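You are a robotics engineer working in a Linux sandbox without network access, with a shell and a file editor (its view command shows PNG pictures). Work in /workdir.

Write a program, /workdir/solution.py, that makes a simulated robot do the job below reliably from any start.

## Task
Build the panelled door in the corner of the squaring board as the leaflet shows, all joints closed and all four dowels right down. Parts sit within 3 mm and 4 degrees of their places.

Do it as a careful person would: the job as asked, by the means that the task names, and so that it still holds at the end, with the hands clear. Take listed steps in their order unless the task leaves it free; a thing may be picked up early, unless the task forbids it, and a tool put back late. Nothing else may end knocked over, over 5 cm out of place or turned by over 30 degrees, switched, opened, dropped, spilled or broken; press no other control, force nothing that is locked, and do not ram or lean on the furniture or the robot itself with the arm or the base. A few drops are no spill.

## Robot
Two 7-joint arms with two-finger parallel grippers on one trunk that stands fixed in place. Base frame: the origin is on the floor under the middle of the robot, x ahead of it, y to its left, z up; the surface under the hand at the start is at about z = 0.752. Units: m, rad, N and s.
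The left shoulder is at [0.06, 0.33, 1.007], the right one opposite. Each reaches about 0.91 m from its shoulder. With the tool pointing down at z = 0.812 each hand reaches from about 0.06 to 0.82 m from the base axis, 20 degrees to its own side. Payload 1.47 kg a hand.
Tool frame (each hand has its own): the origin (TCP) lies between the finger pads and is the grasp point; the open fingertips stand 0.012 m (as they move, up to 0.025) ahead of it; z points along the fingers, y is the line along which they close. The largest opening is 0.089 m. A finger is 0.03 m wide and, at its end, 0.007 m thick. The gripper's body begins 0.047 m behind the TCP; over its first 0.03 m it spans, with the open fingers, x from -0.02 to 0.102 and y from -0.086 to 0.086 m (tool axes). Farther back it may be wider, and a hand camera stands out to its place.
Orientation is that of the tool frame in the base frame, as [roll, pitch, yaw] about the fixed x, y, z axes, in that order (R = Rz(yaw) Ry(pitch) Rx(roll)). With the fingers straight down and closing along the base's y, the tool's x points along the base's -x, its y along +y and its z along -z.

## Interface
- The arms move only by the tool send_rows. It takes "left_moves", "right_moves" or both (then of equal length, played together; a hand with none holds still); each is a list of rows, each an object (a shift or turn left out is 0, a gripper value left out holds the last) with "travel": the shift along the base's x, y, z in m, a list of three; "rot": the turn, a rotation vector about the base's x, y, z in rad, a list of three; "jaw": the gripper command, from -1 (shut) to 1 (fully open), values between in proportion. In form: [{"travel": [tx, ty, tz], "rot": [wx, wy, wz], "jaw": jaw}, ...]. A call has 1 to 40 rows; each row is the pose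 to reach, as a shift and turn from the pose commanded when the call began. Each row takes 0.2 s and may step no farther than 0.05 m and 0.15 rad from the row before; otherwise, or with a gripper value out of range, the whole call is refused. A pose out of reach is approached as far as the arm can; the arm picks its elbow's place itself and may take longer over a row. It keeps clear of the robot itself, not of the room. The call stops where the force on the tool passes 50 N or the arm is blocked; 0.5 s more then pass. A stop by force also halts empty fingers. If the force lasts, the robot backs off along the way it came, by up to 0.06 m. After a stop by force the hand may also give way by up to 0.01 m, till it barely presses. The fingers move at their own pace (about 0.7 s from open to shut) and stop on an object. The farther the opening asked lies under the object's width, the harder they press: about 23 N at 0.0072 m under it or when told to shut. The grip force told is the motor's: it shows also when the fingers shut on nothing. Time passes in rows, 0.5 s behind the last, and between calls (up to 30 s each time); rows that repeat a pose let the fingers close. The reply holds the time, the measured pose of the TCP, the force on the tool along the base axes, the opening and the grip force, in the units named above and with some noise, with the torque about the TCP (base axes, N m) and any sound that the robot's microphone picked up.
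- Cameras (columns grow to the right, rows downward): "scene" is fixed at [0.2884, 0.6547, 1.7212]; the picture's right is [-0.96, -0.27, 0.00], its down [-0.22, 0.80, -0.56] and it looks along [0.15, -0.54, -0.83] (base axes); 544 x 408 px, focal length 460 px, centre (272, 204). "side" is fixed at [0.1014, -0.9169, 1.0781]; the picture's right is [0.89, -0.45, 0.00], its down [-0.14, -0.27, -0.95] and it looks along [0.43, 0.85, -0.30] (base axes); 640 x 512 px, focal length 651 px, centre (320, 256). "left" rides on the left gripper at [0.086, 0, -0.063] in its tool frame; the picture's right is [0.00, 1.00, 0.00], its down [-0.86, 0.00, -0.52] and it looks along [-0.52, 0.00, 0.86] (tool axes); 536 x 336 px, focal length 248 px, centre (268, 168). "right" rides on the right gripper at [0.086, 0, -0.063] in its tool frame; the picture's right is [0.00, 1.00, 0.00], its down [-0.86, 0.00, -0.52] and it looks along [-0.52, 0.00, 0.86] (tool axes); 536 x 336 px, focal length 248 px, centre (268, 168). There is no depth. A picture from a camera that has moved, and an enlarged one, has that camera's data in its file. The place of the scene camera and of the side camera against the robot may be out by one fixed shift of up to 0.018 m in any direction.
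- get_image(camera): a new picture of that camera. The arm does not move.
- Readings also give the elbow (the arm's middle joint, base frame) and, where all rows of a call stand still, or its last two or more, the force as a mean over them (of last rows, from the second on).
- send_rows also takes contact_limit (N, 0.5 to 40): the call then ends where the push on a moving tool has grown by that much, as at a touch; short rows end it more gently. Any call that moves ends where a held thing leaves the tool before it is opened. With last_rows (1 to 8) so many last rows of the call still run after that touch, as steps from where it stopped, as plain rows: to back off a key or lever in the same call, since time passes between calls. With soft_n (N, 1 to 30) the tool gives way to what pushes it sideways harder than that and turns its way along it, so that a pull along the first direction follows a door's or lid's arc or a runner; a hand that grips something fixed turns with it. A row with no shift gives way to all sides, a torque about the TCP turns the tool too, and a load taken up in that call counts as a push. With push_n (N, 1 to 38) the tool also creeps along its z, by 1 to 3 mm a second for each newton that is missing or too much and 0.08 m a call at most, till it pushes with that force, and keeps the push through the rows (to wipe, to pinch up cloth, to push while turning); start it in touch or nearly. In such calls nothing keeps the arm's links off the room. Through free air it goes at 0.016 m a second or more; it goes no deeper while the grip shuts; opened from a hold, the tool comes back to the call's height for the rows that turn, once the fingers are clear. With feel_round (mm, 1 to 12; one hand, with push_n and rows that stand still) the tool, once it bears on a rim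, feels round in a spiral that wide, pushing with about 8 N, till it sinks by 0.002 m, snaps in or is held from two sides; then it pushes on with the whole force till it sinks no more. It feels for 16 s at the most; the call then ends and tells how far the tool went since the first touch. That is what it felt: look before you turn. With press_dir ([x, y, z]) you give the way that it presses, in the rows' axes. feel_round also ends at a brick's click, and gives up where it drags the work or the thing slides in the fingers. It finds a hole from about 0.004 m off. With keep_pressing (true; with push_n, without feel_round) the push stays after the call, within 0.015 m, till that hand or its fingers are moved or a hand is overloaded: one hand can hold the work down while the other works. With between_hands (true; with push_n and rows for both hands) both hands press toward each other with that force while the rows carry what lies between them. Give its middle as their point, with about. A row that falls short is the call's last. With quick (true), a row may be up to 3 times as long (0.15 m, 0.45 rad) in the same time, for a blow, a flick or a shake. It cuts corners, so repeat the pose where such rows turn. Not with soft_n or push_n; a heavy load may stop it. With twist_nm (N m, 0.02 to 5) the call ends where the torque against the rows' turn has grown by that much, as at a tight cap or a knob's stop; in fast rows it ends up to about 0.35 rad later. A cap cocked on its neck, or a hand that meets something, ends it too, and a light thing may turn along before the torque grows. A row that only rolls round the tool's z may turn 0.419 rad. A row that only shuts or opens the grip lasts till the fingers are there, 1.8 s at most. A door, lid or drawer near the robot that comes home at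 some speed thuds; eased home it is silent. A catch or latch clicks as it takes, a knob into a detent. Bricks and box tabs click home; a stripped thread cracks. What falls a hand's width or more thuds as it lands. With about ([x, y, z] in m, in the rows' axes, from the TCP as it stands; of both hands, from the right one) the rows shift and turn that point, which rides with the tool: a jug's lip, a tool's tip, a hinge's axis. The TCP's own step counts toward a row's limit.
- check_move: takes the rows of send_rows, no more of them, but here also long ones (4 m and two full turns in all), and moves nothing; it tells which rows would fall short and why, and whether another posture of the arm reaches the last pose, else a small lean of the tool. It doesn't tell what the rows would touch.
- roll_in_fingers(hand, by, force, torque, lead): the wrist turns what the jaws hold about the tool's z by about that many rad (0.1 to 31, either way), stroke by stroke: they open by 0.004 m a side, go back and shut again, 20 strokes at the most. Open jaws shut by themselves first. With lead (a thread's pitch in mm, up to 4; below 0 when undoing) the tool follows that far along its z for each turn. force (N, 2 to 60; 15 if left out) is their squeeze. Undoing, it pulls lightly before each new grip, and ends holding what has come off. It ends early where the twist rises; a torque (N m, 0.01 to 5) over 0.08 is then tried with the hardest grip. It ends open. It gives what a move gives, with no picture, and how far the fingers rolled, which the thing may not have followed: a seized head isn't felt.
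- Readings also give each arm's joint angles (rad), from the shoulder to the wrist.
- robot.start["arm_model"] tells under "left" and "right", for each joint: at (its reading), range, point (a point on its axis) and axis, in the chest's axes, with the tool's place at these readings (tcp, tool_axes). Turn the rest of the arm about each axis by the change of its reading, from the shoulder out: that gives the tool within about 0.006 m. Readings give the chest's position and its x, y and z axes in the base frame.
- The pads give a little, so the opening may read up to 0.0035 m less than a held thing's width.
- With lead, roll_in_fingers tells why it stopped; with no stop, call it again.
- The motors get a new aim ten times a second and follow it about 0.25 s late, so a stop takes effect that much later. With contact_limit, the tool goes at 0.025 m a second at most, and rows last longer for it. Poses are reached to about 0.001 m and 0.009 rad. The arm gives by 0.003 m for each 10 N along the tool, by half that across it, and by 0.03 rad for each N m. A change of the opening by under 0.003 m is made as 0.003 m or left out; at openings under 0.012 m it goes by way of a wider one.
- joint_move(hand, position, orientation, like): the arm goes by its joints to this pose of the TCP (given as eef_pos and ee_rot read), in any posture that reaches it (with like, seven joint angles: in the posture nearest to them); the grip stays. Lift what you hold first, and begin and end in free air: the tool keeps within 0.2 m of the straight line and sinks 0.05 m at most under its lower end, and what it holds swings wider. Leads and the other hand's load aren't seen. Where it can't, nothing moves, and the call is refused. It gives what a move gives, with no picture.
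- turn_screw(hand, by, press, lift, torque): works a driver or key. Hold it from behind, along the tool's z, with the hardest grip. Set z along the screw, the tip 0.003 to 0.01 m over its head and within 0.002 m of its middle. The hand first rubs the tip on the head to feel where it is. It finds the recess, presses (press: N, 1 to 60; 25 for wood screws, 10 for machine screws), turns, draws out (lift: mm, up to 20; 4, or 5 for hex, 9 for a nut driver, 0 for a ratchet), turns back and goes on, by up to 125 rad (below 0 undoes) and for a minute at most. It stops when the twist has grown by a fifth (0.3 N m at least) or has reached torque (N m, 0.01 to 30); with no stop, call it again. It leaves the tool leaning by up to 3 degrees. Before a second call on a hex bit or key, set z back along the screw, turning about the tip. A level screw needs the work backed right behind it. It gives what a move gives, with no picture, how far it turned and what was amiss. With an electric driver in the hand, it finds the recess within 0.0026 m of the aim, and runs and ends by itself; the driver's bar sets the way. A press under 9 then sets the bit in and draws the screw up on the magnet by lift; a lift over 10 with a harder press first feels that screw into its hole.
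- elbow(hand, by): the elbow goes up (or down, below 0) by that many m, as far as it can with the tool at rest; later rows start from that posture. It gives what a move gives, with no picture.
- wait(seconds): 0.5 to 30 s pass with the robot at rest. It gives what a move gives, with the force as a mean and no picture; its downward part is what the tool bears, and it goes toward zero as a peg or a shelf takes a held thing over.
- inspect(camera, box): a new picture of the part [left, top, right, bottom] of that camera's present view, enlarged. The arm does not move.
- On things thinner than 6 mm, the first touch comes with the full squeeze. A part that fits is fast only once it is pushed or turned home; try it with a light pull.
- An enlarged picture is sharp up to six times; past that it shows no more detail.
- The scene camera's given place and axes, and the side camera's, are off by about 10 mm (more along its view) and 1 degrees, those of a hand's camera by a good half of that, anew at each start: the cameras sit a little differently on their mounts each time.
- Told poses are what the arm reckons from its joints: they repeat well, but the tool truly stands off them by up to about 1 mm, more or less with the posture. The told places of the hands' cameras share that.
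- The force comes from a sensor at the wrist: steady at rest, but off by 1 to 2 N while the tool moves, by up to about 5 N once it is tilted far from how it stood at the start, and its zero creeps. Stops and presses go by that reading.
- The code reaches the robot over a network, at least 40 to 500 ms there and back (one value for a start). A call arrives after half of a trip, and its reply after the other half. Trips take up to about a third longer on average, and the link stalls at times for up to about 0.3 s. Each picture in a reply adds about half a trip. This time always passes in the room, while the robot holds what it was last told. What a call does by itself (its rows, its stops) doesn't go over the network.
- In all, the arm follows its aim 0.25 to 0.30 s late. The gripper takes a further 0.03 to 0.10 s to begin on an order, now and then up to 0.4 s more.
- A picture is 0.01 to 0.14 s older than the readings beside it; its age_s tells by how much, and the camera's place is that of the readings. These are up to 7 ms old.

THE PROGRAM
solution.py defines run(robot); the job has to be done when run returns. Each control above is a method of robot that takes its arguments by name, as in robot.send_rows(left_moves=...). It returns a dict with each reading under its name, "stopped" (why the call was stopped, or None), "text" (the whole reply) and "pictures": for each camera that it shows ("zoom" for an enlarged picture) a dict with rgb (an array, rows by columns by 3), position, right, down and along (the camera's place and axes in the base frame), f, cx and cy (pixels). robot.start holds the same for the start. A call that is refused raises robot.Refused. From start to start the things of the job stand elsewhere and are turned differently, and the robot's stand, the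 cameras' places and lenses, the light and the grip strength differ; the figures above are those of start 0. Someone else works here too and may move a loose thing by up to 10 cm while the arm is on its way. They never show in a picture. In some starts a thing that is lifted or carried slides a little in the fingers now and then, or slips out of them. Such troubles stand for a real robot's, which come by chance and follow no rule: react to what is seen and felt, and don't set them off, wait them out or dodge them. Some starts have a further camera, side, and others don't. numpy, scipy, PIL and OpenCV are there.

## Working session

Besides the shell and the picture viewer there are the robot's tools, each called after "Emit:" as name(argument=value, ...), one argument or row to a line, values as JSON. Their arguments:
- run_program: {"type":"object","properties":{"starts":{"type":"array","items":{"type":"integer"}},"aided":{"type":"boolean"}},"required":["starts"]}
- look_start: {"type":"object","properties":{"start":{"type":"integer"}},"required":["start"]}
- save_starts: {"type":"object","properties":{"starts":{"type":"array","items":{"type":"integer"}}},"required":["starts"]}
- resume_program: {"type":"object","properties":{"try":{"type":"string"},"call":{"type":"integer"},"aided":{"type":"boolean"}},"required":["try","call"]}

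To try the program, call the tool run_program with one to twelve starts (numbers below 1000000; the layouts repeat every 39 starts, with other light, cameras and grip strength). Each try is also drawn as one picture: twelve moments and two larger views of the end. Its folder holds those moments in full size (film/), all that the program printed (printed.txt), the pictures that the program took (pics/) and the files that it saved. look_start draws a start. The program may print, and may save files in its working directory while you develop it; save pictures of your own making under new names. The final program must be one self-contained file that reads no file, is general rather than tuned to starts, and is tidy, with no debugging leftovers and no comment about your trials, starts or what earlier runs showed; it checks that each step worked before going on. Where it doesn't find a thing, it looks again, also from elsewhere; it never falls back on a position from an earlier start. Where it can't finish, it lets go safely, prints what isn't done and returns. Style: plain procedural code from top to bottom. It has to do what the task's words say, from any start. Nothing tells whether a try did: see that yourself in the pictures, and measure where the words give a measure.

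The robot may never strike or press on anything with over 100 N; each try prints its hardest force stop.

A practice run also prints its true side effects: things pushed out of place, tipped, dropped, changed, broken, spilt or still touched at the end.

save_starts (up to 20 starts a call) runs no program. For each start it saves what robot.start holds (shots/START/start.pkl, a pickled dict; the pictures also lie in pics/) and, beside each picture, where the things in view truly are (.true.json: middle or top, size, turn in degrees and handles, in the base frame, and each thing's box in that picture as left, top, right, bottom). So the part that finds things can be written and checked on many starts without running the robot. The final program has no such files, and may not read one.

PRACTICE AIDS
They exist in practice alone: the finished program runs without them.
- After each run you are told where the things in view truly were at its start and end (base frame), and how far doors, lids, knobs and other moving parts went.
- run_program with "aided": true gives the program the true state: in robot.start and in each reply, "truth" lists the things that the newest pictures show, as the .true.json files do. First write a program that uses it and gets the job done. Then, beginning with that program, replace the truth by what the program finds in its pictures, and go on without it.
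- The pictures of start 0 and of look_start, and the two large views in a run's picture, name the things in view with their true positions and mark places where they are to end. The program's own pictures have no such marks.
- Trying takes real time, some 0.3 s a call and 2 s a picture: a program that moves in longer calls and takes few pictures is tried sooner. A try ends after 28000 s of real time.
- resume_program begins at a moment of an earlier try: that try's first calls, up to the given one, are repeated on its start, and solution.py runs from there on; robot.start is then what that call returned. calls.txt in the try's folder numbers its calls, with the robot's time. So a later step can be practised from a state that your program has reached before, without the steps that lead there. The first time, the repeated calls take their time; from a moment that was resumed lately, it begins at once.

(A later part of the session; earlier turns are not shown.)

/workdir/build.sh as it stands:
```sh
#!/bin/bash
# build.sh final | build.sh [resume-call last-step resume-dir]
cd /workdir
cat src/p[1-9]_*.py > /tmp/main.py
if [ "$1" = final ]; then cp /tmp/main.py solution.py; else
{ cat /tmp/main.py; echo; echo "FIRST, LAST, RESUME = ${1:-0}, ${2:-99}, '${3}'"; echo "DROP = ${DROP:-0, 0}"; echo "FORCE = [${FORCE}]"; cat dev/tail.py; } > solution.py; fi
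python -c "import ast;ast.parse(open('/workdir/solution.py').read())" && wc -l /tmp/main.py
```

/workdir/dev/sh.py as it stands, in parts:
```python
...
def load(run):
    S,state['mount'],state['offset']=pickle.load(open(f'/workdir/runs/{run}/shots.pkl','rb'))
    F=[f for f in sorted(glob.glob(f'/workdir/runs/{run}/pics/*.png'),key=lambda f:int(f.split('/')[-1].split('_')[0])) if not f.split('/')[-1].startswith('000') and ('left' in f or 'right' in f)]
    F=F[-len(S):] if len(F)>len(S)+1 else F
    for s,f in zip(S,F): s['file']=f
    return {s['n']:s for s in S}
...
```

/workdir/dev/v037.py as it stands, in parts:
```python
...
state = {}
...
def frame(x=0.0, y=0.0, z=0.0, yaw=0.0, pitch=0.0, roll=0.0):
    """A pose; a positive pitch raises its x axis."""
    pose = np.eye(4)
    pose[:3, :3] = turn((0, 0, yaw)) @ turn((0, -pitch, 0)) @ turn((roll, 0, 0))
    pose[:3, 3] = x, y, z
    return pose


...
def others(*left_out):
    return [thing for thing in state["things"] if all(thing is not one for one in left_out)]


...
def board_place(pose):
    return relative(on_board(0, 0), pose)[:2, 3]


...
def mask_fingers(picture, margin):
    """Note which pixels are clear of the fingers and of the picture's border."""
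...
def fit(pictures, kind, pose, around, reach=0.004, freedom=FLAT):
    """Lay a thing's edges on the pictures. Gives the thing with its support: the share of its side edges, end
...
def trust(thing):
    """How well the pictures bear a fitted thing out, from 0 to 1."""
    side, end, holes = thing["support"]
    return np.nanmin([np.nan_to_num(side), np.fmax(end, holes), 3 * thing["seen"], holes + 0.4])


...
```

View /tmp/s36.png

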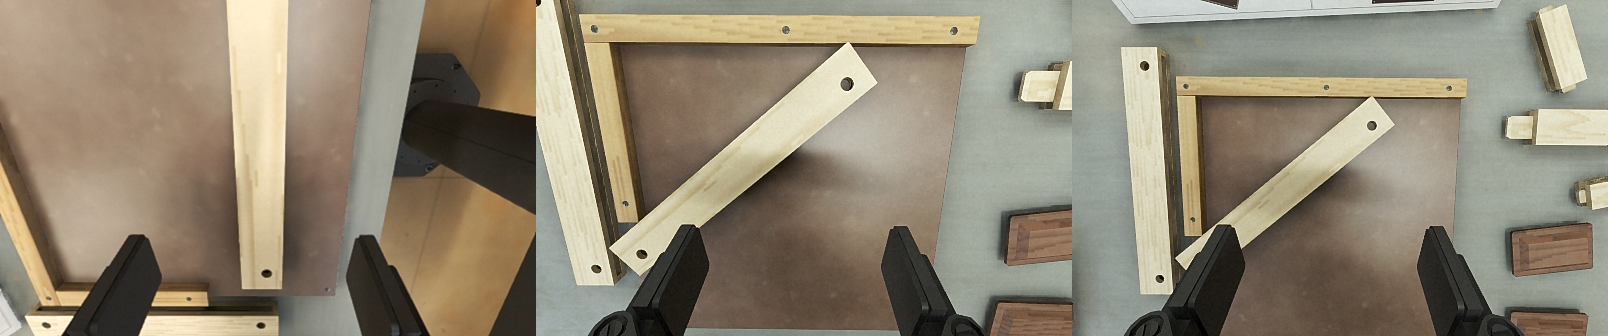

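```bash
cd /workdir && sed -n 1,150p src/p2_vision.py; grep -n "def confirm" -A28 src/p4_finding.py
```

```text
# ---------------------------------------------------------------- seeing

FLAT, FREE = [0, 1, 5], [0, 1, 2, 3, 4, 5]


def eye_of(picture):
    return state["offset"][picture["hand"]] @ picture["told"] @ state["mount"][picture["hand"]]


def project(picture, points):
    seen = carried(np.linalg.inv(eye_of(picture)), points)
    return picture["f"] * seen[..., :2] / np.maximum(seen[..., 2:], 0.005) + picture["centre"]


def sample(image, pixels):
    flat = pixels.reshape(-1, 2).astype(np.float32)
    row = 1 + int(np.sqrt(len(flat)))
    sheet = np.pad(flat, ((0, row * row - len(flat)), (0, 0))).reshape(row, row, 2)
    values = cv2.remap(image, sheet, None, cv2.INTER_LINEAR).reshape(-1, *image.shape[2:])
    return values[:len(flat)].reshape(pixels.shape[:-1] + image.shape[2:])


def mask_fingers(picture, margin):
    """Note which pixels are clear of the fingers and of the picture's border."""
    clear = np.zeros(picture["rgb"].shape[:2], np.uint8)
    clear[3:-3, 3:-3] = 1
    for middle, half in placed(picture["hand pose"], finger_boxes(picture["opening"])):
        hull = cv2.convexHull(project(picture, corners(middle, half + margin)).astype(np.int32))
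        cv2.fillConvexPoly(clear, hull, 0)
    picture["clear"] = clear


def in_view(picture, points, boxes):
    """Which points the picture shows, with these boxes in the way."""
    visible = sample(picture["clear"], project(picture, points)) > 0
    for middle, half in boxes:
        inverse = np.linalg.inv(middle)
        start = carried(inverse, points)
        run = carried(inverse, eye_of(picture)[:3, 3]) - start + 1e-9
        near, far = (-half - start) / run, (half - start) / run
        visible &= np.minimum(near, far).max(axis=1).clip(0) > np.maximum(near, far).min(axis=1).clip(None, 1)
    return visible


def find_edges(picture, thing, reach, blockers):
    """Look across each visible piece of the thing's edges for a step in the picture. Gives the pieces' points,
    the pixels that they move per metre, the step's offset in pixels (nan for none) and their groups."""
    pose, pieces, eye = thing["pose"], EDGES[thing["kind"]], eye_of(picture)[:3, 3]
    points = carried(pose, pieces[:, :3])
    run, outward = pieces[:, 3:6] @ pose[:3, :3].T, pieces[:, 6:9] @ pose[:3, :3].T
    keep = in_view(picture, points + 0.0025 * outward - 0.0003 * pose[:3, 2], blockers)
    keep &= in_view(picture, points - 0.001 * outward + 0.001 * pose[:3, 2], blockers + boxes_of([thing]))
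    if not keep.any():
        return points[keep], points[keep], np.zeros(0), np.zeros(0)
    points, run, outward, pieces = points[keep], run[keep], outward[keep], pieces[keep]
    middle = project(picture, points)
    along = project(picture, points + run) - middle
    across = along[:, ::-1] * (1, -1) / np.linalg.norm(along, axis=1, keepdims=True)
    slope = np.stack([((project(picture, points + 1e-5 * axis) - middle) * across).sum(1) / 1e-5
                      for axis in np.eye(3)], 1)
    sign = np.sign((slope * outward).sum(1, keepdims=True))
    across, slope = across * sign, slope * sign
    span = np.clip(reach * (slope * outward).sum(1), 1.5, 20)[:, None]
    steps = np.arange(-np.ceil(span.max()) - 3, np.ceil(span.max()) + 3.1, 0.5)
    pixels = (middle[:, None, None] + np.linspace(-1, 1, 5)[:, None, None] * along[:, None, None]
              + steps[:, None] * across[:, None, None])
    colours = sample(picture["rgb"], pixels).mean(axis=1)
    change = -2 * gaussian_filter1d(colours, 1.6, axis=1, order=1)
    change /= gaussian_filter1d(colours, 6, axis=1) + 10
    flank_shows = ((eye - points) * outward).sum(1) > 0.15 * (eye - points) @ pose[:3, 2]
    contrast = np.where((pieces[:, 9] == RED) & flank_shows, BRIGHT, pieces[:, 9])[:, None]
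    strength = np.select([contrast == BRIGHT, contrast == RED], [change[..., 0], 3 * (change[..., 0] - change[..., 1])],
                         np.abs(change[..., 0]))
    before, at, after, steps = strength[:, :-2], strength[:, 1:-1], strength[:, 2:], steps[1:-1]
    merit = np.where((at >= before) & (at > after) & (at > 0.015) & (np.abs(steps) <= span + 0.5),
                     at * np.exp(-(steps / span) ** 2), 0)
    best = np.arange(len(points)), merit.argmax(axis=1)
    offset = steps[best[1]] + 0.25 * (before - after)[best] / np.minimum((before - 2 * at + after)[best], -1e-9)
    return points, slope, np.where(merit[best] > 0, offset, np.nan), pieces[:, 10]


def levers(pose, points, slope):
    """How the edges move in the picture with a small shift and turn of the pose."""
    local = slope @ pose[:3, :3]
    return np.hstack([local, np.cross(carried(np.linalg.inv(pose), points), local)])


def robust_solution(rows, offsets, slack, scale):
    """Least squares that discounts offsets beyond the scale and holds each unknown within about its slack."""
    found = np.isfinite(offsets)
    rows, offsets, solution = rows[found], offsets[found], np.zeros(rows.shape[1])
    for widening in (3, 2, 1, 1):
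        weighted = rows.T / (1 + ((offsets - rows @ solution) / (widening * scale[found])) ** 2)
        solution = np.linalg.solve(weighted @ rows + np.diag(1 / np.square(slack)), weighted @ offsets)
    return solution


def edge_evidence(pictures, thing, reach, blockers):
    return [np.concatenate(part) for part in zip(*(find_edges(p, thing, reach, blockers) for p in pictures))]


def near_boxes(thing, things):
    return boxes_of([other for other in things if other["kind"] == "leaflet"
                     or distance(other["pose"], thing["pose"]) < 0.4])


def fit(pictures, kind, pose, around, reach=0.004, freedom=FLAT):
    """Lay a thing's edges on the pictures. Gives the thing with its support: the share of its side edges, end
    edges and holes that were found where they belong (nan where hardly any are in view)."""
    thing = {"kind": kind, "pose": pose}
    blockers = near_boxes(thing, around)
    for span in (reach, reach, (reach + 0.0015) / 2, 0.0015, 0.0015):
        points, slope, offsets, groups = edge_evidence(pictures, thing, span, blockers)
        scale = np.maximum(0.5, 0.2 * span * np.linalg.norm(slope, axis=1))
        change = np.zeros(6)
        change[freedom] = robust_solution(levers(thing["pose"], points, slope)[:, freedom], offsets,
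                                          np.array([0.002, 0.002, 0.002, 0.05, 0.05, 0.03])[freedom], scale)
        thing["pose"] = nudged(thing["pose"], change)
    close = np.abs(offsets) < np.maximum(1.0, 0.0008 * np.linalg.norm(slope, axis=1))
    thing["support"] = np.array([close[groups == g].mean() if (groups == g).sum() > 3 else np.nan for g in range(3)])
    thing["seen"] = close.sum() / len(EDGES[kind])
    return thing


def fit_either_way(pictures, kind, pose, around, reach, freedom=FLAT):
    """Fit a part, telling by the holes which way a stile lies."""
    thing = fit(pictures, kind, pose, around, reach, freedom)
    if kind != "stile":
        return thing
    turned = fit(pictures, kind, thing["pose"] @ frame(yaw=PI), around, 0.002, freedom)
    return max(thing, turned, key=lambda one: np.nan_to_num(one["support"][HOLE]))


def calibrate(hand, pictures, mount, pose):
    """Fit the camera's place on its mount together with the board's pose, from a guess at each. Gives both."""
    board, state["mount"][hand] = {"kind": "board", "pose": pose}, mount
    for reach in (0.016, 0.014, 0.012, 0.01, 0.007, 0.005, 0.003, 0.002, 0.002):
        equations = []
        for picture in pictures:
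            mask_fingers(picture, min(reach, 0.008))
            points, slope, offsets, _ = find_edges(picture, board, reach, [])
            rows = np.hstack([-levers(eye_of(picture), points, slope), levers(board["pose"], points, slope)[:, FLAT]])
            equations.append((rows, offsets, np.maximum(0.5, 0.25 * reach * np.linalg.norm(slope, axis=1))))
        rows, offsets, scale = map(np.concatenate, zip(*equations))
        solution = robust_solution(rows, offsets, [0.003] * 3 + [0.005] * 3 + [0.003, 0.003, 0.03], scale)
        state["mount"][hand] = nudged(state["mount"][hand], solution[:6])
        board["pose"] = board["pose"] @ frame(*solution[6:8], yaw=solution[8])
    return fit(pictures, "board", board["pose"], [], 0.002), state["mount"][hand]

104:def confirm(pictures, thing, reach=0.005):
105-    """Update a thing's pose if the pictures show it about where it was."""
106-    fits = [fit(pictures, thing["kind"], thing["pose"], others(thing), span) for span in (reach, 0.002)]
107-    found = max(fits, key=trust)
108-    if trust(found) > 0.55:
109-        thing.update(found)
110-    return trust(found) > 0.55
111-
112-
113-def detect_askew(pictures, thing, region):
114-    """The part as the pictures show it, be it flat, on other things or leaning on them; None where they do not."""
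115-    kind, around = thing["kind"], others(thing)
116-    length, width, _ = 2 * BOXES[kind][0][1]
117-    slants = [frame(pitch=0.018 * a / length, roll=0.012 * b / width)
118-              for a, b in ((0, 0), (1, 0), (-1, 0), (0, 1), (0, -1))]
119-    found = []
120-    for z in TABLE_TOP + np.array([0, 0.01, 0.02, 0.032]):
121-        poses = [pose for _, pose in search(pictures[:1], kind, z, region, obstacles(around, z + 0.02))
122-                 if not any(np.linalg.norm((one["pose"] - pose)[:2, 3]) < 0.015 for one in around)]
123-        for pose, slant in itertools.product(poses[:3], slants):
124-            one = fit(pictures, kind, pose @ slant, around, 0.007, FREE)
125-            one = fit_either_way(pictures, kind, one["pose"], around, 0.004, FREE) if one["seen"] > 0.25 else one
126-            if trust(one) > 0.5 and clearance(bodies_of([one]), bodies_of(around)) > -0.004:
127-                found.append(one)
128-        if any(trust(one) > 0.8 for one in found):
129-            break
130-    if not found:
131-        return None
132-    askew = max(found, key=evidence)
```

```bash
cd /workdir && cat dev/tail.py | head -150; cat dev/ov.sh dev/lg.sh
```

```text
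# ======== development tail
import pickle, time, traceback, os
np.set_printoptions(suppress=True, linewidth=200)
DEV = {"n": 0, "truth": [], "shots": [], "depth": 0}
KN = {'door stile': 'stile', 'end rail': 'end rail', 'lock rail': 'lock rail', 'short muntin': 'muntin', 'raised panel': 'panel', 'peg holder': 'holder', 'leaflet': 'leaflet', 'walnut dowel': 'dowel'}
def log(*a):
    with open('log.txt', 'a') as f: print(' ' * DEV['depth'] + ' '.join(map(str, a)), file=f)
def show(p):
    if p is None: return '-'
    if all_of('board') and -.05 < board_place(p)[0] < .33 and -.05 < board_place(p)[1] < .33:
        q = relative(on_board(0, 0), p); return 'B(%.1f %.1f %.1f %.1f)' % (*q[:3, 3] * 1e3, np.degrees(heading(q)))
    return '(%.1f %.1f %.1f %.1f)' % (*p[:3, 3] * 1e3, np.degrees(heading(p)))
def true_of(t):
    c = [q for q in DEV['truth'] if KN.get(q['name']) == t['kind']]
    if not c: return ''
    q = min(c, key=lambda q: np.linalg.norm(np.array(q['centre'][:2]) - t['pose'][:2, 3]))
    e = relative(t['pose'], frame(*q['centre'][:2], q['foot_top_z'][0], np.radians(q['yaw'] + (90 if 'rail' in q['name'] else 0))))
    return 'truth-est(%.1f %.1f %.1f %.0f tilt %s)' % (*e[:3, 3] * 1e3, np.degrees(heading(e)), q['tilt'])
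class Spy:
    def __init__(s, r): s.r = r; s.start = r.start; s.Refused = r.Refused
    def __getattr__(s, name):
        def f(**k):
            if name == 'send_rows' and DEV.pop('drop', None):
                key = [a for a in k if a.endswith('_moves')][0]; rows = k[key]; i = int(RNG.integers(0, max(1, len(rows) - 2)))
                jaw = rows[0]['jaw']; rows = rows[:i + 1] + [dict(q, jaw=min(1, jaw + .45)) for q in rows[i + 1:i + 4]]
                s.r.send_rows(**{key: rows}); r = dict(s.r.send_rows(**{key: [{'jaw': jaw}] * 2}), stopped='INJECTED at row %d of %d' % (i, len(k[key]))); DEV['n'] += 2
                state['reply'] = r; log('!! DROP', r['stopped'], show(here(key[:-6]))); return r
            try: r = getattr(s.r, name)(**k)
            except s.r.Refused as e: log('!! REFUSED', name, str(e)[:200]); raise
            DEV['n'] += 1
            if r.get('truth') is not None and r.get('pictures'): DEV['truth'] = r['truth']
            if name in ('send_rows', 'joint_move'):
                h = k.get('hand') or ('left' if 'left_moves' in k else 'right'); state['reply'] = r; q = r[h + '_joint angles']
                snd = [l for l in r['text'].split('\n') if any(w in l.lower() for w in ('sound', 'thud', 'click', 'short', 'left the', 'slip'))]
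                log('#%d' % DEV['n'], h[0], 'J' if 'hand' in k else '%d L%s' % (len(k[h + '_moves']), k.get('contact_limit', '')), show(here(h)), 'F', r[h + '_force'], 'w', r[h + '_grip_width'], r[h + '_finger_force'], 'j3,5,7 %.2f %.2f %.2f' % (q[2], q[4], q[6]), 't', r['time_s'], (r['stopped'] or '')[:110], *snd)
            return r
        return f
def traced(name, before, after):
    inner = globals()[name]
    def f(*a, **k):
        log('>' + name, before(*a, **k)); DEV['depth'] += 1
        try: r = inner(*a, **k)
        finally: DEV['depth'] -= 1
        if after: log('<' + name, after(r, *a, **k))
        return r
    globals()[name] = f
def wayinfo(w, *a):
    g = w['grip']; r = Rotation.from_matrix(g[:3, :3]).as_euler('ZYX', degrees=True)
    return '%s %s cost %.1f shift %.0f z %.1f ypr %s open %.0f from %s to %s' % (w['hand'], w['thing']['kind'], w['cost'], g[0, 3] * 1e3, g[2, 3] * 1e3, np.round(r), w['opening'] * 1e3, show(w['thing']['pose']), show(w['goal']))
_look, _confirm, _depth, _move = look, confirm, groove_depth, move
def look(hand):
    p = _look(hand)
    DEV['shots'].append({**{k: v for k, v in p.items() if k not in ('rgb', 'clear')}, 'n': DEV['n'], 'truth': DEV['truth'], 'things': [{k: v for k, v in t.items() if k != 'failed'} for t in state['things']]})
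    pickle.dump((DEV['shots'], state['mount'], state['offset']), open('shots.pkl', 'wb'))
    log('#%d picture' % DEV['n'], hand)
    return p
def confirm(pictures, thing, reach=0.005):
    old = thing['pose']
    r = _confirm(pictures, thing, reach)
    f = thing if r else fit(pictures, thing['kind'], thing['pose'], others(thing), reach)
    log('confirm', r, thing['kind'], show(f['pose']), 'moved %.1f' % (distance(old, f['pose']) * 1e3), np.round(f['support'], 2), round(f['seen'], 2), true_of(f))
    return r
def groove_depth(p, rail, side):
    d = _depth(p, rail, side); log('groove', side, round(float(d), 3), true_of(rail)); return d
def move(hand, *path, **k):
    r = _move(hand, *path, **k)
    if r and path and distance(here(hand), path[-1]) > .004: log('!! OFF', np.round((here(hand) - path[-1])[:3, 3] * 1e3, 1), np.round(turn_vector(relative(path[-1], here(hand))), 3))
    return r
_haul = haul
def haul(hand, goal, held, load):
    if RNG.random() < DROP[held['kind'] == 'dowel'] and held.get('drops', 0) < (DROP + (1,))[2]:
        DEV['drop'] = True; held['drops'] = held.get('drops', 0) + 1
    return _haul(hand, goal, held, load)
RNG = np.random.default_rng()
def dinfo(p):
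    if p is None: return 'none'
    c = carried(p, (0, 0, .025)); T = [q for q in DEV['truth'] if q['name'] == 'walnut dowel']
    q = min(T, key=lambda q: np.linalg.norm(q['centre'] - c)) if T else None
    return '%s mid %s axis %s' % (show(frame(*c)), np.round(c, 4), np.round(p[:3, 2], 2)) + (' truth-est %s yaw %s tilt %s' % (np.round((q['centre'] - c) * 1e3, 1), q['yaw'], q['tilt']) if q else '')
_find_dowel = find_dowel
def find_dowel(d):
    n0 = len(DEV['shots']); log('>find_dowel', show(d['pose']), np.round(d['pose'][:2, 3], 3)); _find_dowel(d); log('<find_dowel', dinfo(d['pose']))
    T = {tuple(q['centre']): q for s in DEV['shots'][n0:] for q in s['truth'] if q['name'] == 'walnut dowel'}
    T = [q for q in T.values() if all(np.linalg.norm(q['centre'] - carried(o['pose'], (0, 0, .025))) > .008 for o in all_of('dowel') if o is not d)]
    if T and CHEAT:
        q = T[-1]; log('!! TRUE', q['centre'], q['yaw'], q['tilt'])
        if np.linalg.norm(q['centre'] - carried(d['pose'], (0, 0, .025))) > .006:
            log('!! CHEAT'); d['pose'] = frame(*q['centre'], np.radians(q['yaw'] + 90), -np.radians(q['tilt'])) @ frame(z=-.025)
CHEAT = False
for _n in ('drag', 'tip_over'): traced(_n, lambda t: (t['kind'], show(t['pose'])), lambda r, t: show(t['pose']))
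for _n in ('take', 'take_dowel'): traced(_n, wayinfo, lambda r, *a: r)
for _n in ('carry', 'drop_in'): traced(_n, lambda w: '', None)
traced('press_down', lambda w: '', lambda r, w: r)
traced('find_again', lambda h, t: (h, t['kind'], show(t['pose'])), lambda r, h, t: (show(t['pose']), 'tilt %.0f' % np.degrees(np.arccos(min(1, t['pose'][2, 2]))), true_of(t)))
traced('push', lambda face, *a, **k: (show(face), np.round(a, 4)), lambda r, *a, **k: 'short %.1f' % (r * 1e3))
def mark(i, name):
    log('==== step', i, name, 'after call', DEV['n'], 'real', round(time.time() - DEV['t0']), 'cpu', round(time.process_time()))
    keep = {k: v for k, v in state.items() if k not in ('robot', 'reply')}
    if 'earlier' in keep:
        if not os.path.exists('earlier.pkl'): pickle.dump(keep['earlier'], open('earlier.pkl', 'wb'))
        keep['earlier'] = None
    pickle.dump((keep, DEV['n']), open('state%d.pkl' % DEV['n'], 'wb'))
_tip = tip_over
def tip_over(t):
    DEV['tips'] = DEV.get('tips', 0) + 1
    if DEV['tips'] > 3: raise Unfinished('too many tips')
    _tip(t)
_survey, _fill, _check, _review, _fit = survey, fill, check_door, review, fit
def survey():
    if RESUME: return
    mark(0, 'survey'); _survey()
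    for t in state['things']: log(t['kind'], np.round(t['pose'][:2, 3], 4), round(np.degrees(heading(t['pose']))), np.round(t.get('support', 0), 2), round(float(t.get('merit', 0)), 2))
    log('offset', np.round(state['offset']['left'][:2, 3] * 1e3, 1))
def fill(name):
    i = 1 + list(SLOTS).index(name)
    if i > LAST: raise Unfinished('last step')
    mark(i, name); _fill(name)
    if name in open_slots(): log('!! NOT SET', name)
def check_door():
    mark(16, 'check'); _check()
def review():
    seen = []
    def spyfit(*a, **k):
        r = _fit(*a, **k)
        if len(a) > 4 and a[4] == 0.003: seen.append(r)
        return r
    globals()['fit'] = spyfit
    try: _review()
    finally: globals()['fit'] = _fit
    log('review', ' '.join('%s%.2f' % (t['kind'][0], np.nan_to_num(t['support'], nan=1).min()) for t in seen))
if FORCE:
    _plan = plan
    def plan(thing, goals, start=None):
        if thing['kind'] in FORCE and not thing.get('dragged') and thing['pose'][2, 3] < BOARD_TOP - .005 and goals[0][2, 3] > 0 and DEV.get('fetching'): return None
        return _plan(thing, goals, start)
    _drag, _fetch = drag, fetch
    def drag(t): t['dragged'] = True; _drag(t)
    def fetch(*a):
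        DEV['fetching'] = True
        try: _fetch(*a)
        finally: DEV['fetching'] = False
_run, _begin, _park = run, begin, park
def begin(robot):
    if not RESUME: return _begin(robot)
    saved, DEV['n'] = pickle.load(open('/workdir/runs/%s/state%d.pkl' % (RESUME, FIRST), 'rb'))
    state.update(saved, robot=robot, reply=robot.start)
    if 'earlier' in state: state['earlier'] = pickle.load(open('/workdir/runs/%s/earlier.pkl' % RESUME, 'rb'))
    command('wait', seconds=.5)
#!/bin/bash
# overview of a run: ov.sh 015
for d in /workdir/runs/$1_start*; do echo "## $(basename $d): $(grep '====' $d/log.txt | awk '{for(i=1;i<=NF;i++) if($i=="call"||$i=="end") n=$(i+1); if(NR>1) printf "%d ", n-p; p=n} END{print "| real",$(NF-2),"cpu",$NF}')"; grep -E "====|!! REF|False|<find_again|thud|sound|Traceback|Error|left the|reach" $d/log.txt | awk '/====/{h=$3;next} {print "  s" h, $0}' | sed 's/  */ /g; s/ j3,5,7 [-0-9. ]* t / t /' | cut -c1-${2:-150} | head -${3:-12}; head -3 $d/printed.txt; done
#!/bin/bash
# compact log: lg.sh run [from-step-regex]
sed -n "/==== step ${2:-0} /,/==== step ${3:-99} /p" /workdir/runs/$1/log.txt | sed 's/ j3,5,7 [-0-9. ]* t / t /; s/stopped in row \([0-9]*\) ([a-z]* hand): the force on the tool changed.*/STOP\1/' | grep -v ' picture ' | cut -c1-180
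```

```bash
cd /workdir && grep -n "def trust" -A12 src/*.py; grep -n "def evidence" -A6 src/*.py; grep -n "EDGES" -B2 -A30 src/p1_geometry.py | sed -n 1,90p; ./build.sh 0 1
```

```text
src/p4_finding.py:10:def trust(thing):
src/p4_finding.py-11-    """How well the pictures bear a fitted thing out, from 0 to 1."""
src/p4_finding.py-12-    side, end, holes = thing["support"]
src/p4_finding.py-13-    return np.nanmin([np.nan_to_num(side), np.fmax(end, holes), 3 * thing["seen"], holes + 0.4])
src/p4_finding.py-14-
src/p4_finding.py-15-
src/p4_finding.py-16-def evidence(thing):
src/p4_finding.py-17-    """A measure by which to compare fits to the same pictures."""
src/p4_finding.py-18-    return thing["seen"] * trust(thing)
src/p4_finding.py-19-
src/p4_finding.py-20-
src/p4_finding.py-21-def identify(pictures, kind, pose, around):
src/p4_finding.py-22-    """Fit a part, telling by the holes which kind a rail is."""
src/p4_finding.py:16:def evidence(thing):
src/p4_finding.py-17-    """A measure by which to compare fits to the same pictures."""
src/p4_finding.py-18-    return thing["seen"] * trust(thing)
src/p4_finding.py-19-
src/p4_finding.py-20-
src/p4_finding.py-21-def identify(pictures, kind, pose, around):
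src/p4_finding.py-22-    """Fit a part, telling by the holes which kind a rail is."""
199-LEAN = 0.47
200-ON_EDGE = {"stile": (0.29, 0.04), "end rail": (0.122, 0.04), "lock rail": (0.122, 0.04), "muntin": (0.0844, 0.03)}
201:RAIL_EDGES = tenoned(0.1218, 0.04, 0.1778, 0.026)
202-RAIL_BOXES = [slab(0.122, 0.04, 0, 0.02), slab(0.178, 0.026, 0.007, 0.013)]
203:EDGES = {kind: np.array(pieces) for kind, pieces in {
204-    "stile": rectangle(0.29, 0.04, 0.02) + hole(0.125, -0.005, 0.02, 0.0052) + hole(-0.125, -0.005, 0.02, 0.0052),
205:    "end rail": RAIL_EDGES + hole(0.076, 0, 0.013, 0.0055) + hole(-0.076, 0, 0.013, 0.0055),
206:    "lock rail": RAIL_EDGES,
207-    "muntin": tenoned(0.0844, 0.03, 0.0968, 0.016),
208-    "panel": rectangle(0.0968, 0.058, 0.0125, RED, 0.004) + rectangle(0.0826, 0.0434, 0.0125, ANY)
209-    + rectangle(0.0702, 0.0312, 0.02, ANY),
210-    "holder": rectangle(0.084, 0.084, 0.024),
211-    "board": board_edges(),
212-    "leaflet": line((0, 0.208, 0.002), (0, -0.208, 0.002)) + [
213-        piece for s in (1, -1) for piece in
214-        line((0.005, s * 0.21, 0.01), (0.08 * np.sin(LEAN), s * 0.21, 0.08 * np.cos(LEAN)), outward=(0, s, 0))],
215-    **{kind + " on edge": rectangle(length, 0.02, height) for kind, (length, height) in ON_EDGE.items()},
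216-}.items()}
217-BOXES = {
218-    "stile": [slab(0.29, 0.04, 0, 0.02)],
219-    "end rail": RAIL_BOXES,
220-    "lock rail": RAIL_BOXES,
221-    "muntin": [slab(0.0844, 0.03, 0, 0.02), slab(0.0968, 0.016, 0.007, 0.013)],
222-    "panel": [slab(0.0968, 0.058, 0.0075, 0.0125), slab(0.0702, 0.0312, 0, 0.02)],
223-    "holder": [slab(0.084, 0.084, 0, 0.024)],
224-    "dowel": [slab(0.01, 0.01, 0, 0.05)],
225-    "board": [box(-0.02, 0.301, -0.02, 0.3, -0.012, 0), box(-0.02, 0, -0.02, 0.3, 0, 0.012),
226-              box(0, 0.161, -0.02, 0, 0, 0.012)],
227-    "leaflet": [box(0, 0.08, -0.21, 0.21, 0, 0.3, frame(pitch=-LEAN)), box(0.1, 0.193, -0.21, 0.21, 0, 0.15)],
228-    **{kind + " on edge": [slab(length, 0.02, 0, height)] for kind, (length, height) in ON_EDGE.items()},
229-}
230-
231-
232-def boxes_of(things):
233-    return [item for thing in things for item in placed(thing["pose"], BOXES[thing["kind"]])]
234-
235-
236-def bodies_of(things):
1615 /tmp/main.py
```

Emit:
run_program(
  starts=[36],
  aided=true,
)

```text
start 36: the program ran to its end; ended at 221 s after 105 calls; force stops 0; side effects: none; picture: runs/038_start36/film.png
truly, at the start (base frame, m): door stile middle [0.654, 0.108, 0.75], turned 0.0 degrees; end rail middle [0.511, 0.254, 0.75], turned -91.0 degrees; short muntin middle [0.802, -0.361, 0.75], turned 22.0 degrees; raised panel middle [0.566, -0.377, 0.75], turned -83.0 degrees; raised panel middle [0.455, -0.381, 0.75], turned -91.0 degrees; door stile middle [0.675, 0.188, 0.75], turned -1.0 degrees; end rail middle [0.561, 0.34, 0.75], turned -83.0 degrees; short muntin middle [0.643, -0.45, 0.75], turned 102.0 degrees; raised panel middle [0.572, -0.589, 0.75], turned -109.0 degrees; raised panel middle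 [0.476, -0.536, 0.75], turned 100.0 degrees; lock rail middle [0.715, -0.4, 0.75], turned 0.0 degrees; walnut dowel middle [0.693, 0.312, 0.771], turned -79.0 degrees; walnut dowel middle [0.736, 0.321, 0.771], turned -79.0 degrees; walnut dowel middle [0.701, 0.269, 0.771], turned -79.0 degrees; walnut dowel middle [0.744, 0.278, 0.771], turned -79.0 degrees
truly, at the end (base frame, m): door stile middle [0.654, 0.108, 0.75], turned 0.0 degrees; end rail middle [0.511, 0.254, 0.75], turned -91.0 degrees; short muntin middle [0.802, -0.361, 0.75], turned 22.0 degrees; raised panel middle [0.566, -0.377, 0.75], turned -83.0 degrees; raised panel middle [0.455, -0.381, 0.75], turned -91.0 degrees; door stile middle [0.726, -0.1, 0.762], turned -90.0 degrees; end rail middle [0.561, 0.34, 0.75], turned -83.0 degrees; short muntin middle [0.643, -0.45, 0.75], turned 102.0 degrees; raised panel middle [0.572, -0.589, 0.75], turned -109.0 degrees; raised panel middle [0.476, -0.536, 0.75], turned 100.0 degrees; lock rail middle [0.715, -0.4, 0.75], turned 0.0 degrees; walnut dowel middle [0.693, 0.312, 0.771], turned -79.0 degrees; walnut dowel middle [0.736, 0.321, 0.771], turned -79.0 degrees; walnut dowel middle [0.701, 0.269, 0.771], turned -79.0 degrees; walnut dowel middle [0.744, 0.278, 0.771], turned -79.0 degrees
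Stopped: last step. Not done: the left rail, the right rail, the lock rail, the far left panel, the far right panel, the left muntin, the right muntin, the near left panel, the near right panel, the second stile, the near right dowel, the far right dowel, the near left dowel, the far left dowel.
```

```bash
cd /workdir && dev/lg.sh 038_start36 1 | head -40; cat > /tmp/f36.py <<'E'
import pickle, json, numpy as np, importlib.util
from PIL import Image
spec=importlib.util.spec_from_file_location('m','/workdir/dev/v037.py'); m=importlib.util.module_from_spec(spec); spec.loader.exec_module(m)
shots,mount,offset=pickle.load(open('/workdir/runs/038_start36/shots.pkl','rb'))
print([ (s['n'],s['hand']) for s in shots][-6:], shots[-1].keys())
E
python /tmp/f36.py; grep -n "^def look" -A22 src/p3_motion.py | head -60; ls runs/038_start36/pics/*.png | tail -5; ls runs/037_start36/pics/*.png | sed -n 18,26p
```

```text
==== step 1 the first stile after call 61 real 143 cpu 47
>take left stile cost 0.5 shift -4 z 29.3 ypr [  0. -10.   0.] open 54 from (674.5 186.7 740.0 -0.8) to B(220.0 156.0 0.0 90.0)
 #62 l J (652.6 187.3 867.7 -0.8) F [0.4, 0.0, -0.1] w 0.0887 0.1 t 134.2 
 #63 l 2 L (652.8 187.1 867.6 -0.7) F [0.3, 0.1, -0.2] w 0.0887 0.0 t 135.4 
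 confirm True stile (675.1 186.2 740.0 -0.7) moved 0.8 [1. 1. 1.] 0.71 truth-est(-0.1 1.8 0.0 -0 tilt 0)
 #66 l 2 L (664.7 186.2 803.4 -0.7) F [0.2, 0.2, -0.4] w 0.054 0.0 t 138.8 
 #67 l 1 L5 (670.8 186.1 769.6 -0.7) F [0.2, 0.1, -0.4] w 0.054 0.1 t 141.0 
 #68 l 1 L (670.8 186.1 769.7 -0.7) F [-0.1, 0.4, -0.3] w 0.0401 24.7 t 142.4 
<take True
>carry 
 #69 l 1 L (671.6 186.1 794.7 -0.7) F [0.4, 0.0, -1.4] w 0.0401 24.8 t 143.6 
 #70 l 15 L B(219.2 151.4 50.2 90.2) F [0.1, 0.0, -1.5] w 0.0401 24.4 t 148.5 
 #71 l 1 L3 B(219.0 151.9 29.8 90.2) F [0.6, 0.3, -0.2] w 0.0401 24.6 t 150.6 STOP1
 #72 l 1 L B(219.2 151.9 29.8 89.7) F [0.2, 0.0, -0.2] w 0.0496 0.1 t 152.0 
 #73 l 2 L B(219.9 143.0 78.9 89.7) F [0.0, 0.0, -0.6] w 0.0496 0.1 t 153.2 
 #74 l 2 L B(220.5 134.7 127.4 89.7) F [0.4, 0.4, -0.7] w 0.0887 0.0 t 154.5 
 confirm True stile B(220.7 157.2 0.0 89.8) moved 2.1 [1. 1. 1.] 0.71 truth-est(-0.6 1.0 0.0 0 tilt 0)
>push ('B(40.0 157.2 0.0 180.0)', array([0.2092, 0.07  , 0.003 ]))
 #77 l J (539.0 300.2 943.2 -45.2) F [0.1, 0.3, -0.3] w 0.0887 0.1 t 159.1 
 #78 l J (329.9 520.1 1006.6 0.1) F [0.3, 0.1, -0.3] w 0.0887 0.0 t 161.6 
 #79 l 2 L (330.0 519.9 1006.6 -0.0) F [0.3, 0.1, -0.3] w 0.0887 0.1 t 162.9 
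 #80 r J (461.9 -357.8 910.0 0.3) F [-0.3, -0.2, 0.1] w 0.0887 0.1 t 164.7 
 #81 r J B(263.9 156.7 61.9 -180.0) F [-0.2, -0.3, 0.0] w 0.0887 0.0 t 166.4 
 #82 r 2 L B(264.4 157.6 61.8 -180.0) F [-0.1, -0.3, -0.1] w 0.0699 0.2 t 167.9 
 #83 r 2 L4 B(264.3 157.3 21.7 -180.0) F [-0.2, -0.2, 0.2] w 0.0699 0.0 t 170.3 
 #84 r 40 L8 B(106.6 157.7 21.3 -180.0) F [-0.7, -0.4, 0.1] w 0.0699 0.1 t 179.2 
 #85 r 14 L8 B(55.4 157.1 20.8 -180.0) F [-0.5, -0.5, 0.0] w 0.0699 0.5 t 183.3 STOP14
 #86 r 3 L B(60.0 157.4 73.1 -180.0) F [0.0, 0.1, 0.3] w 0.0699 0.1 t 184.9 
<push short 0.7
>push ('B(22.0 290.0 0.0 -90.0)', array([0.0202, 0.01  ]))
 #87 r J B(22.1 325.6 75.5 -89.9) F [-0.2, -0.1, -0.1] w 0.0699 0.0 t 188.0 
 #88 r 2 L B(22.2 325.4 75.1 -90.0) F [-0.2, -0.1, -0.1] w 0.0101 0.0 t 189.8 
 #89 r 2 L4 B(21.8 325.5 35.4 -90.0) F [-0.2, -0.2, -0.1] w 0.0101 0.0 t 192.3 
 #90 r 6 L8 B(22.0 304.6 35.5 -90.1) F [-0.9, -4.2, 1.1] w 0.0104 0.4 t 194.3 
 #91 r 3 L B(22.2 309.9 85.4 -90.0) F [-0.3, -0.3, -0.2] w 0.0101 0.0 t 195.9 
<push short 0.0
>push ('B(40.0 145.0 0.0 180.0)', array([0.0087, 0.07  , 0.003 ]))
 #92 r J B(63.8 144.9 61.5 -180.0) F [-0.4, -0.3, -0.1] w 0.0101 0.1 t 199.1 
 #93 r 2 L B(63.8 144.8 61.6 -180.0) F [-0.4, -0.4, -0.1] w 0.0699 0.0 t 200.7 
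 #94 r 2 L4 B(63.7 145.1 21.7 -180.0) F [-0.1, -0.2, 0.2] w 0.0699 0.1 t 203.2 
[(57, 'left'), (61, 'left'), (65, 'left'), (76, 'left'), (99, 'right'), (102, 'right')] dict_keys(['hand', 'hand pose', 'opening', 'told', 'f', 'centre', 'n', 'truth', 'things'])
165:def look(hand):
166-    """Take a picture with a hand's camera."""
167-    settle(hand)
168-    shot = state["robot"].get_image(camera=hand)["pictures"][hand]
169-    told = frame(*shot["position"])
170-    told[:3, :3] = Rotation.from_matrix(np.transpose([shot["right"], shot["down"], shot["along"]])).as_matrix()
171-    picture = {"hand": hand, "hand pose": here(hand), "opening": state["reply"][hand + "_grip_width"],
172-               "told": told, "f": shot["f"], "centre": np.array([shot["cx"], shot["cy"]]) - 0.5,
173-               "rgb": np.asarray(shot["rgb"], np.float32)}
174-    mask_fingers(picture, 0.002)
175-    return picture
176-
177-
178-def viewpoint(hand, point, offset):
179-    """A pose from which the camera sees a point: at that offset from it, or as near to that as the arm gets."""
180-    boxes, toward = boxes_of(state["things"]), (state["shoulder"][hand] - point) * (1, 1, 0)
181-    sense = 1 if np.linalg.norm(toward) > 0.45 else -1
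182-    for inward in np.arange(0, 0.6, 0.03):
183-        eye = point + offset + inward * (sense * toward / np.linalg.norm(toward) + (0, 0, 0.4 * (offset[2] < 0.2)))
184-        options = []
185-        for yaw, pitch in itertools.product(np.arange(-12, 12) * PI / 12, (0, 0.15, 0.3, 0.45, 0.55, 0.75)):
186-            pose = frame(*eye, yaw, pitch) @ frame(*-CAMERA_AT)
187-            miss = np.arccos(np.clip(pose[:3, :3] @ CAMERA_AXIS @ (point - eye) / np.linalg.norm(point - eye), -1, 1))
--
196:def look_at(hand, point, offset):
197-    use(hand)
198-    travel(hand, viewpoint(hand, np.array(point), np.array(offset)), FULL_OPENING)
199-    return look(hand)
runs/038_start36/pics/077_left.png
runs/038_start36/pics/082_left.png
runs/038_start36/pics/095_left.png
runs/038_start36/pics/123_right.png
runs/038_start36/pics/127_right.png
runs/037_start36/pics/077_left.png
runs/037_start36/pics/082_left.png
runs/037_start36/pics/095_left.png
runs/037_start36/pics/111_right.png
runs/037_start36/pics/115_right.png
runs/037_start36/pics/119_right.png
runs/037_start36/pics/124_right.png
runs/037_start36/pics/129_right.png
runs/037_start36/pics/133_right.png
```

```bash
cd /workdir && ./build.sh final >/dev/null && cat > /tmp/f36.py <<'E'
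import pickle, json, numpy as np, importlib.util, sys
from PIL import Image
from scipy.spatial.transform import Rotation
spec=importlib.util.spec_from_file_location('m',sys.argv[1]); m=importlib.util.module_from_spec(spec); spec.loader.exec_module(m)
np.set_printoptions(suppress=True,precision=2)
shots,mount,offset=pickle.load(open('/workdir/runs/038_start36/shots.pkl','rb'))
s=[x for x in shots if x['n']==76][0]
m.state.update(mount=mount,offset=offset,things=s['things'])
for run in ('038','037'):
    c=json.load(open(f'/workdir/runs/{run}_start36/pics/095_left.json'))
    told=m.frame(*c['position']); told[:3,:3]=Rotation.from_matrix(np.transpose([c['right'],c['down'],c['along']])).as_matrix()
    p=dict(s,told=told,rgb=np.asarray(Image.open(f'/workdir/runs/{run}_start36/pics/095_left.png').convert('RGB'),np.float32))
    p['hand pose']=told@np.linalg.inv(s['told'])@s['hand pose']
    m.mask_fingers(p,0.002)
    st=[t for t in s['things'] if t['kind']=='stile' and t.get('slot')][0]
    print(run,'guess',np.array(m.board_place(st['pose']))*1e3)
    for dv in (0,-0.006,-0.012,-0.018):
      for span in (0.008,0.002):
        f=m.fit([p],'stile',st['pose']@m.frame(dv),m.others(st),span)
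        print('  ',dv,span,np.array(m.board_place(f['pose']))*1e3,f['support'],round(f['seen'],2),round(m.trust(f),2))
E
python /tmp/f36.py dev/v037.py
```

```text
038 guess [218.9  156.06]
   0 0.008 [220.7  157.21] [1. 1. 1.] 0.71 1.0
   0 0.002 [220.7  157.21] [1. 1. 1.] 0.71 1.0
   -0.006 0.008 [220.66 147.54] [1. 1. 0.] 0.63 0.4
   -0.006 0.002 [220.66 147.54] [1. 1. 0.] 0.63 0.4
   -0.012 0.008 [220.66 147.54] [1. 1. 0.] 0.63 0.4
   -0.012 0.002 [220.63 141.58] [0.95 0.14 0.  ] 0.55 0.14
   -0.018 0.008 [220.62 133.78] [0.91 0.86 0.22] 0.62 0.62
   -0.018 0.002 [220.62 137.83] [0.95 0.   0.  ] 0.54 0.0
037 guess [218.9  156.06]
   0 0.008 [221.19 157.15] [1. 1. 1.] 0.71 1.0
   0 0.002 [221.19 157.16] [1. 1. 1.] 0.71 1.0
   -0.006 0.008 [221.13 147.56] [1. 1. 0.] 0.63 0.4
   -0.006 0.002 [221.13 147.56] [1. 1. 0.] 0.63 0.4
   -0.012 0.008 [221.13 147.56] [1. 1. 0.] 0.63 0.4
   -0.012 0.002 [221.12 141.68] [0.95 0.14 0.  ] 0.55 0.14
   -0.018 0.008 [221.08 133.95] [0.91 0.86 0.22] 0.62 0.62
   -0.018 0.002 [221.08 138.07] [0.95 0.   0.  ] 0.54 0.0
```

```bash
cd /workdir && cmp solution.py dev/v037.py && echo same
```

```text
same
```

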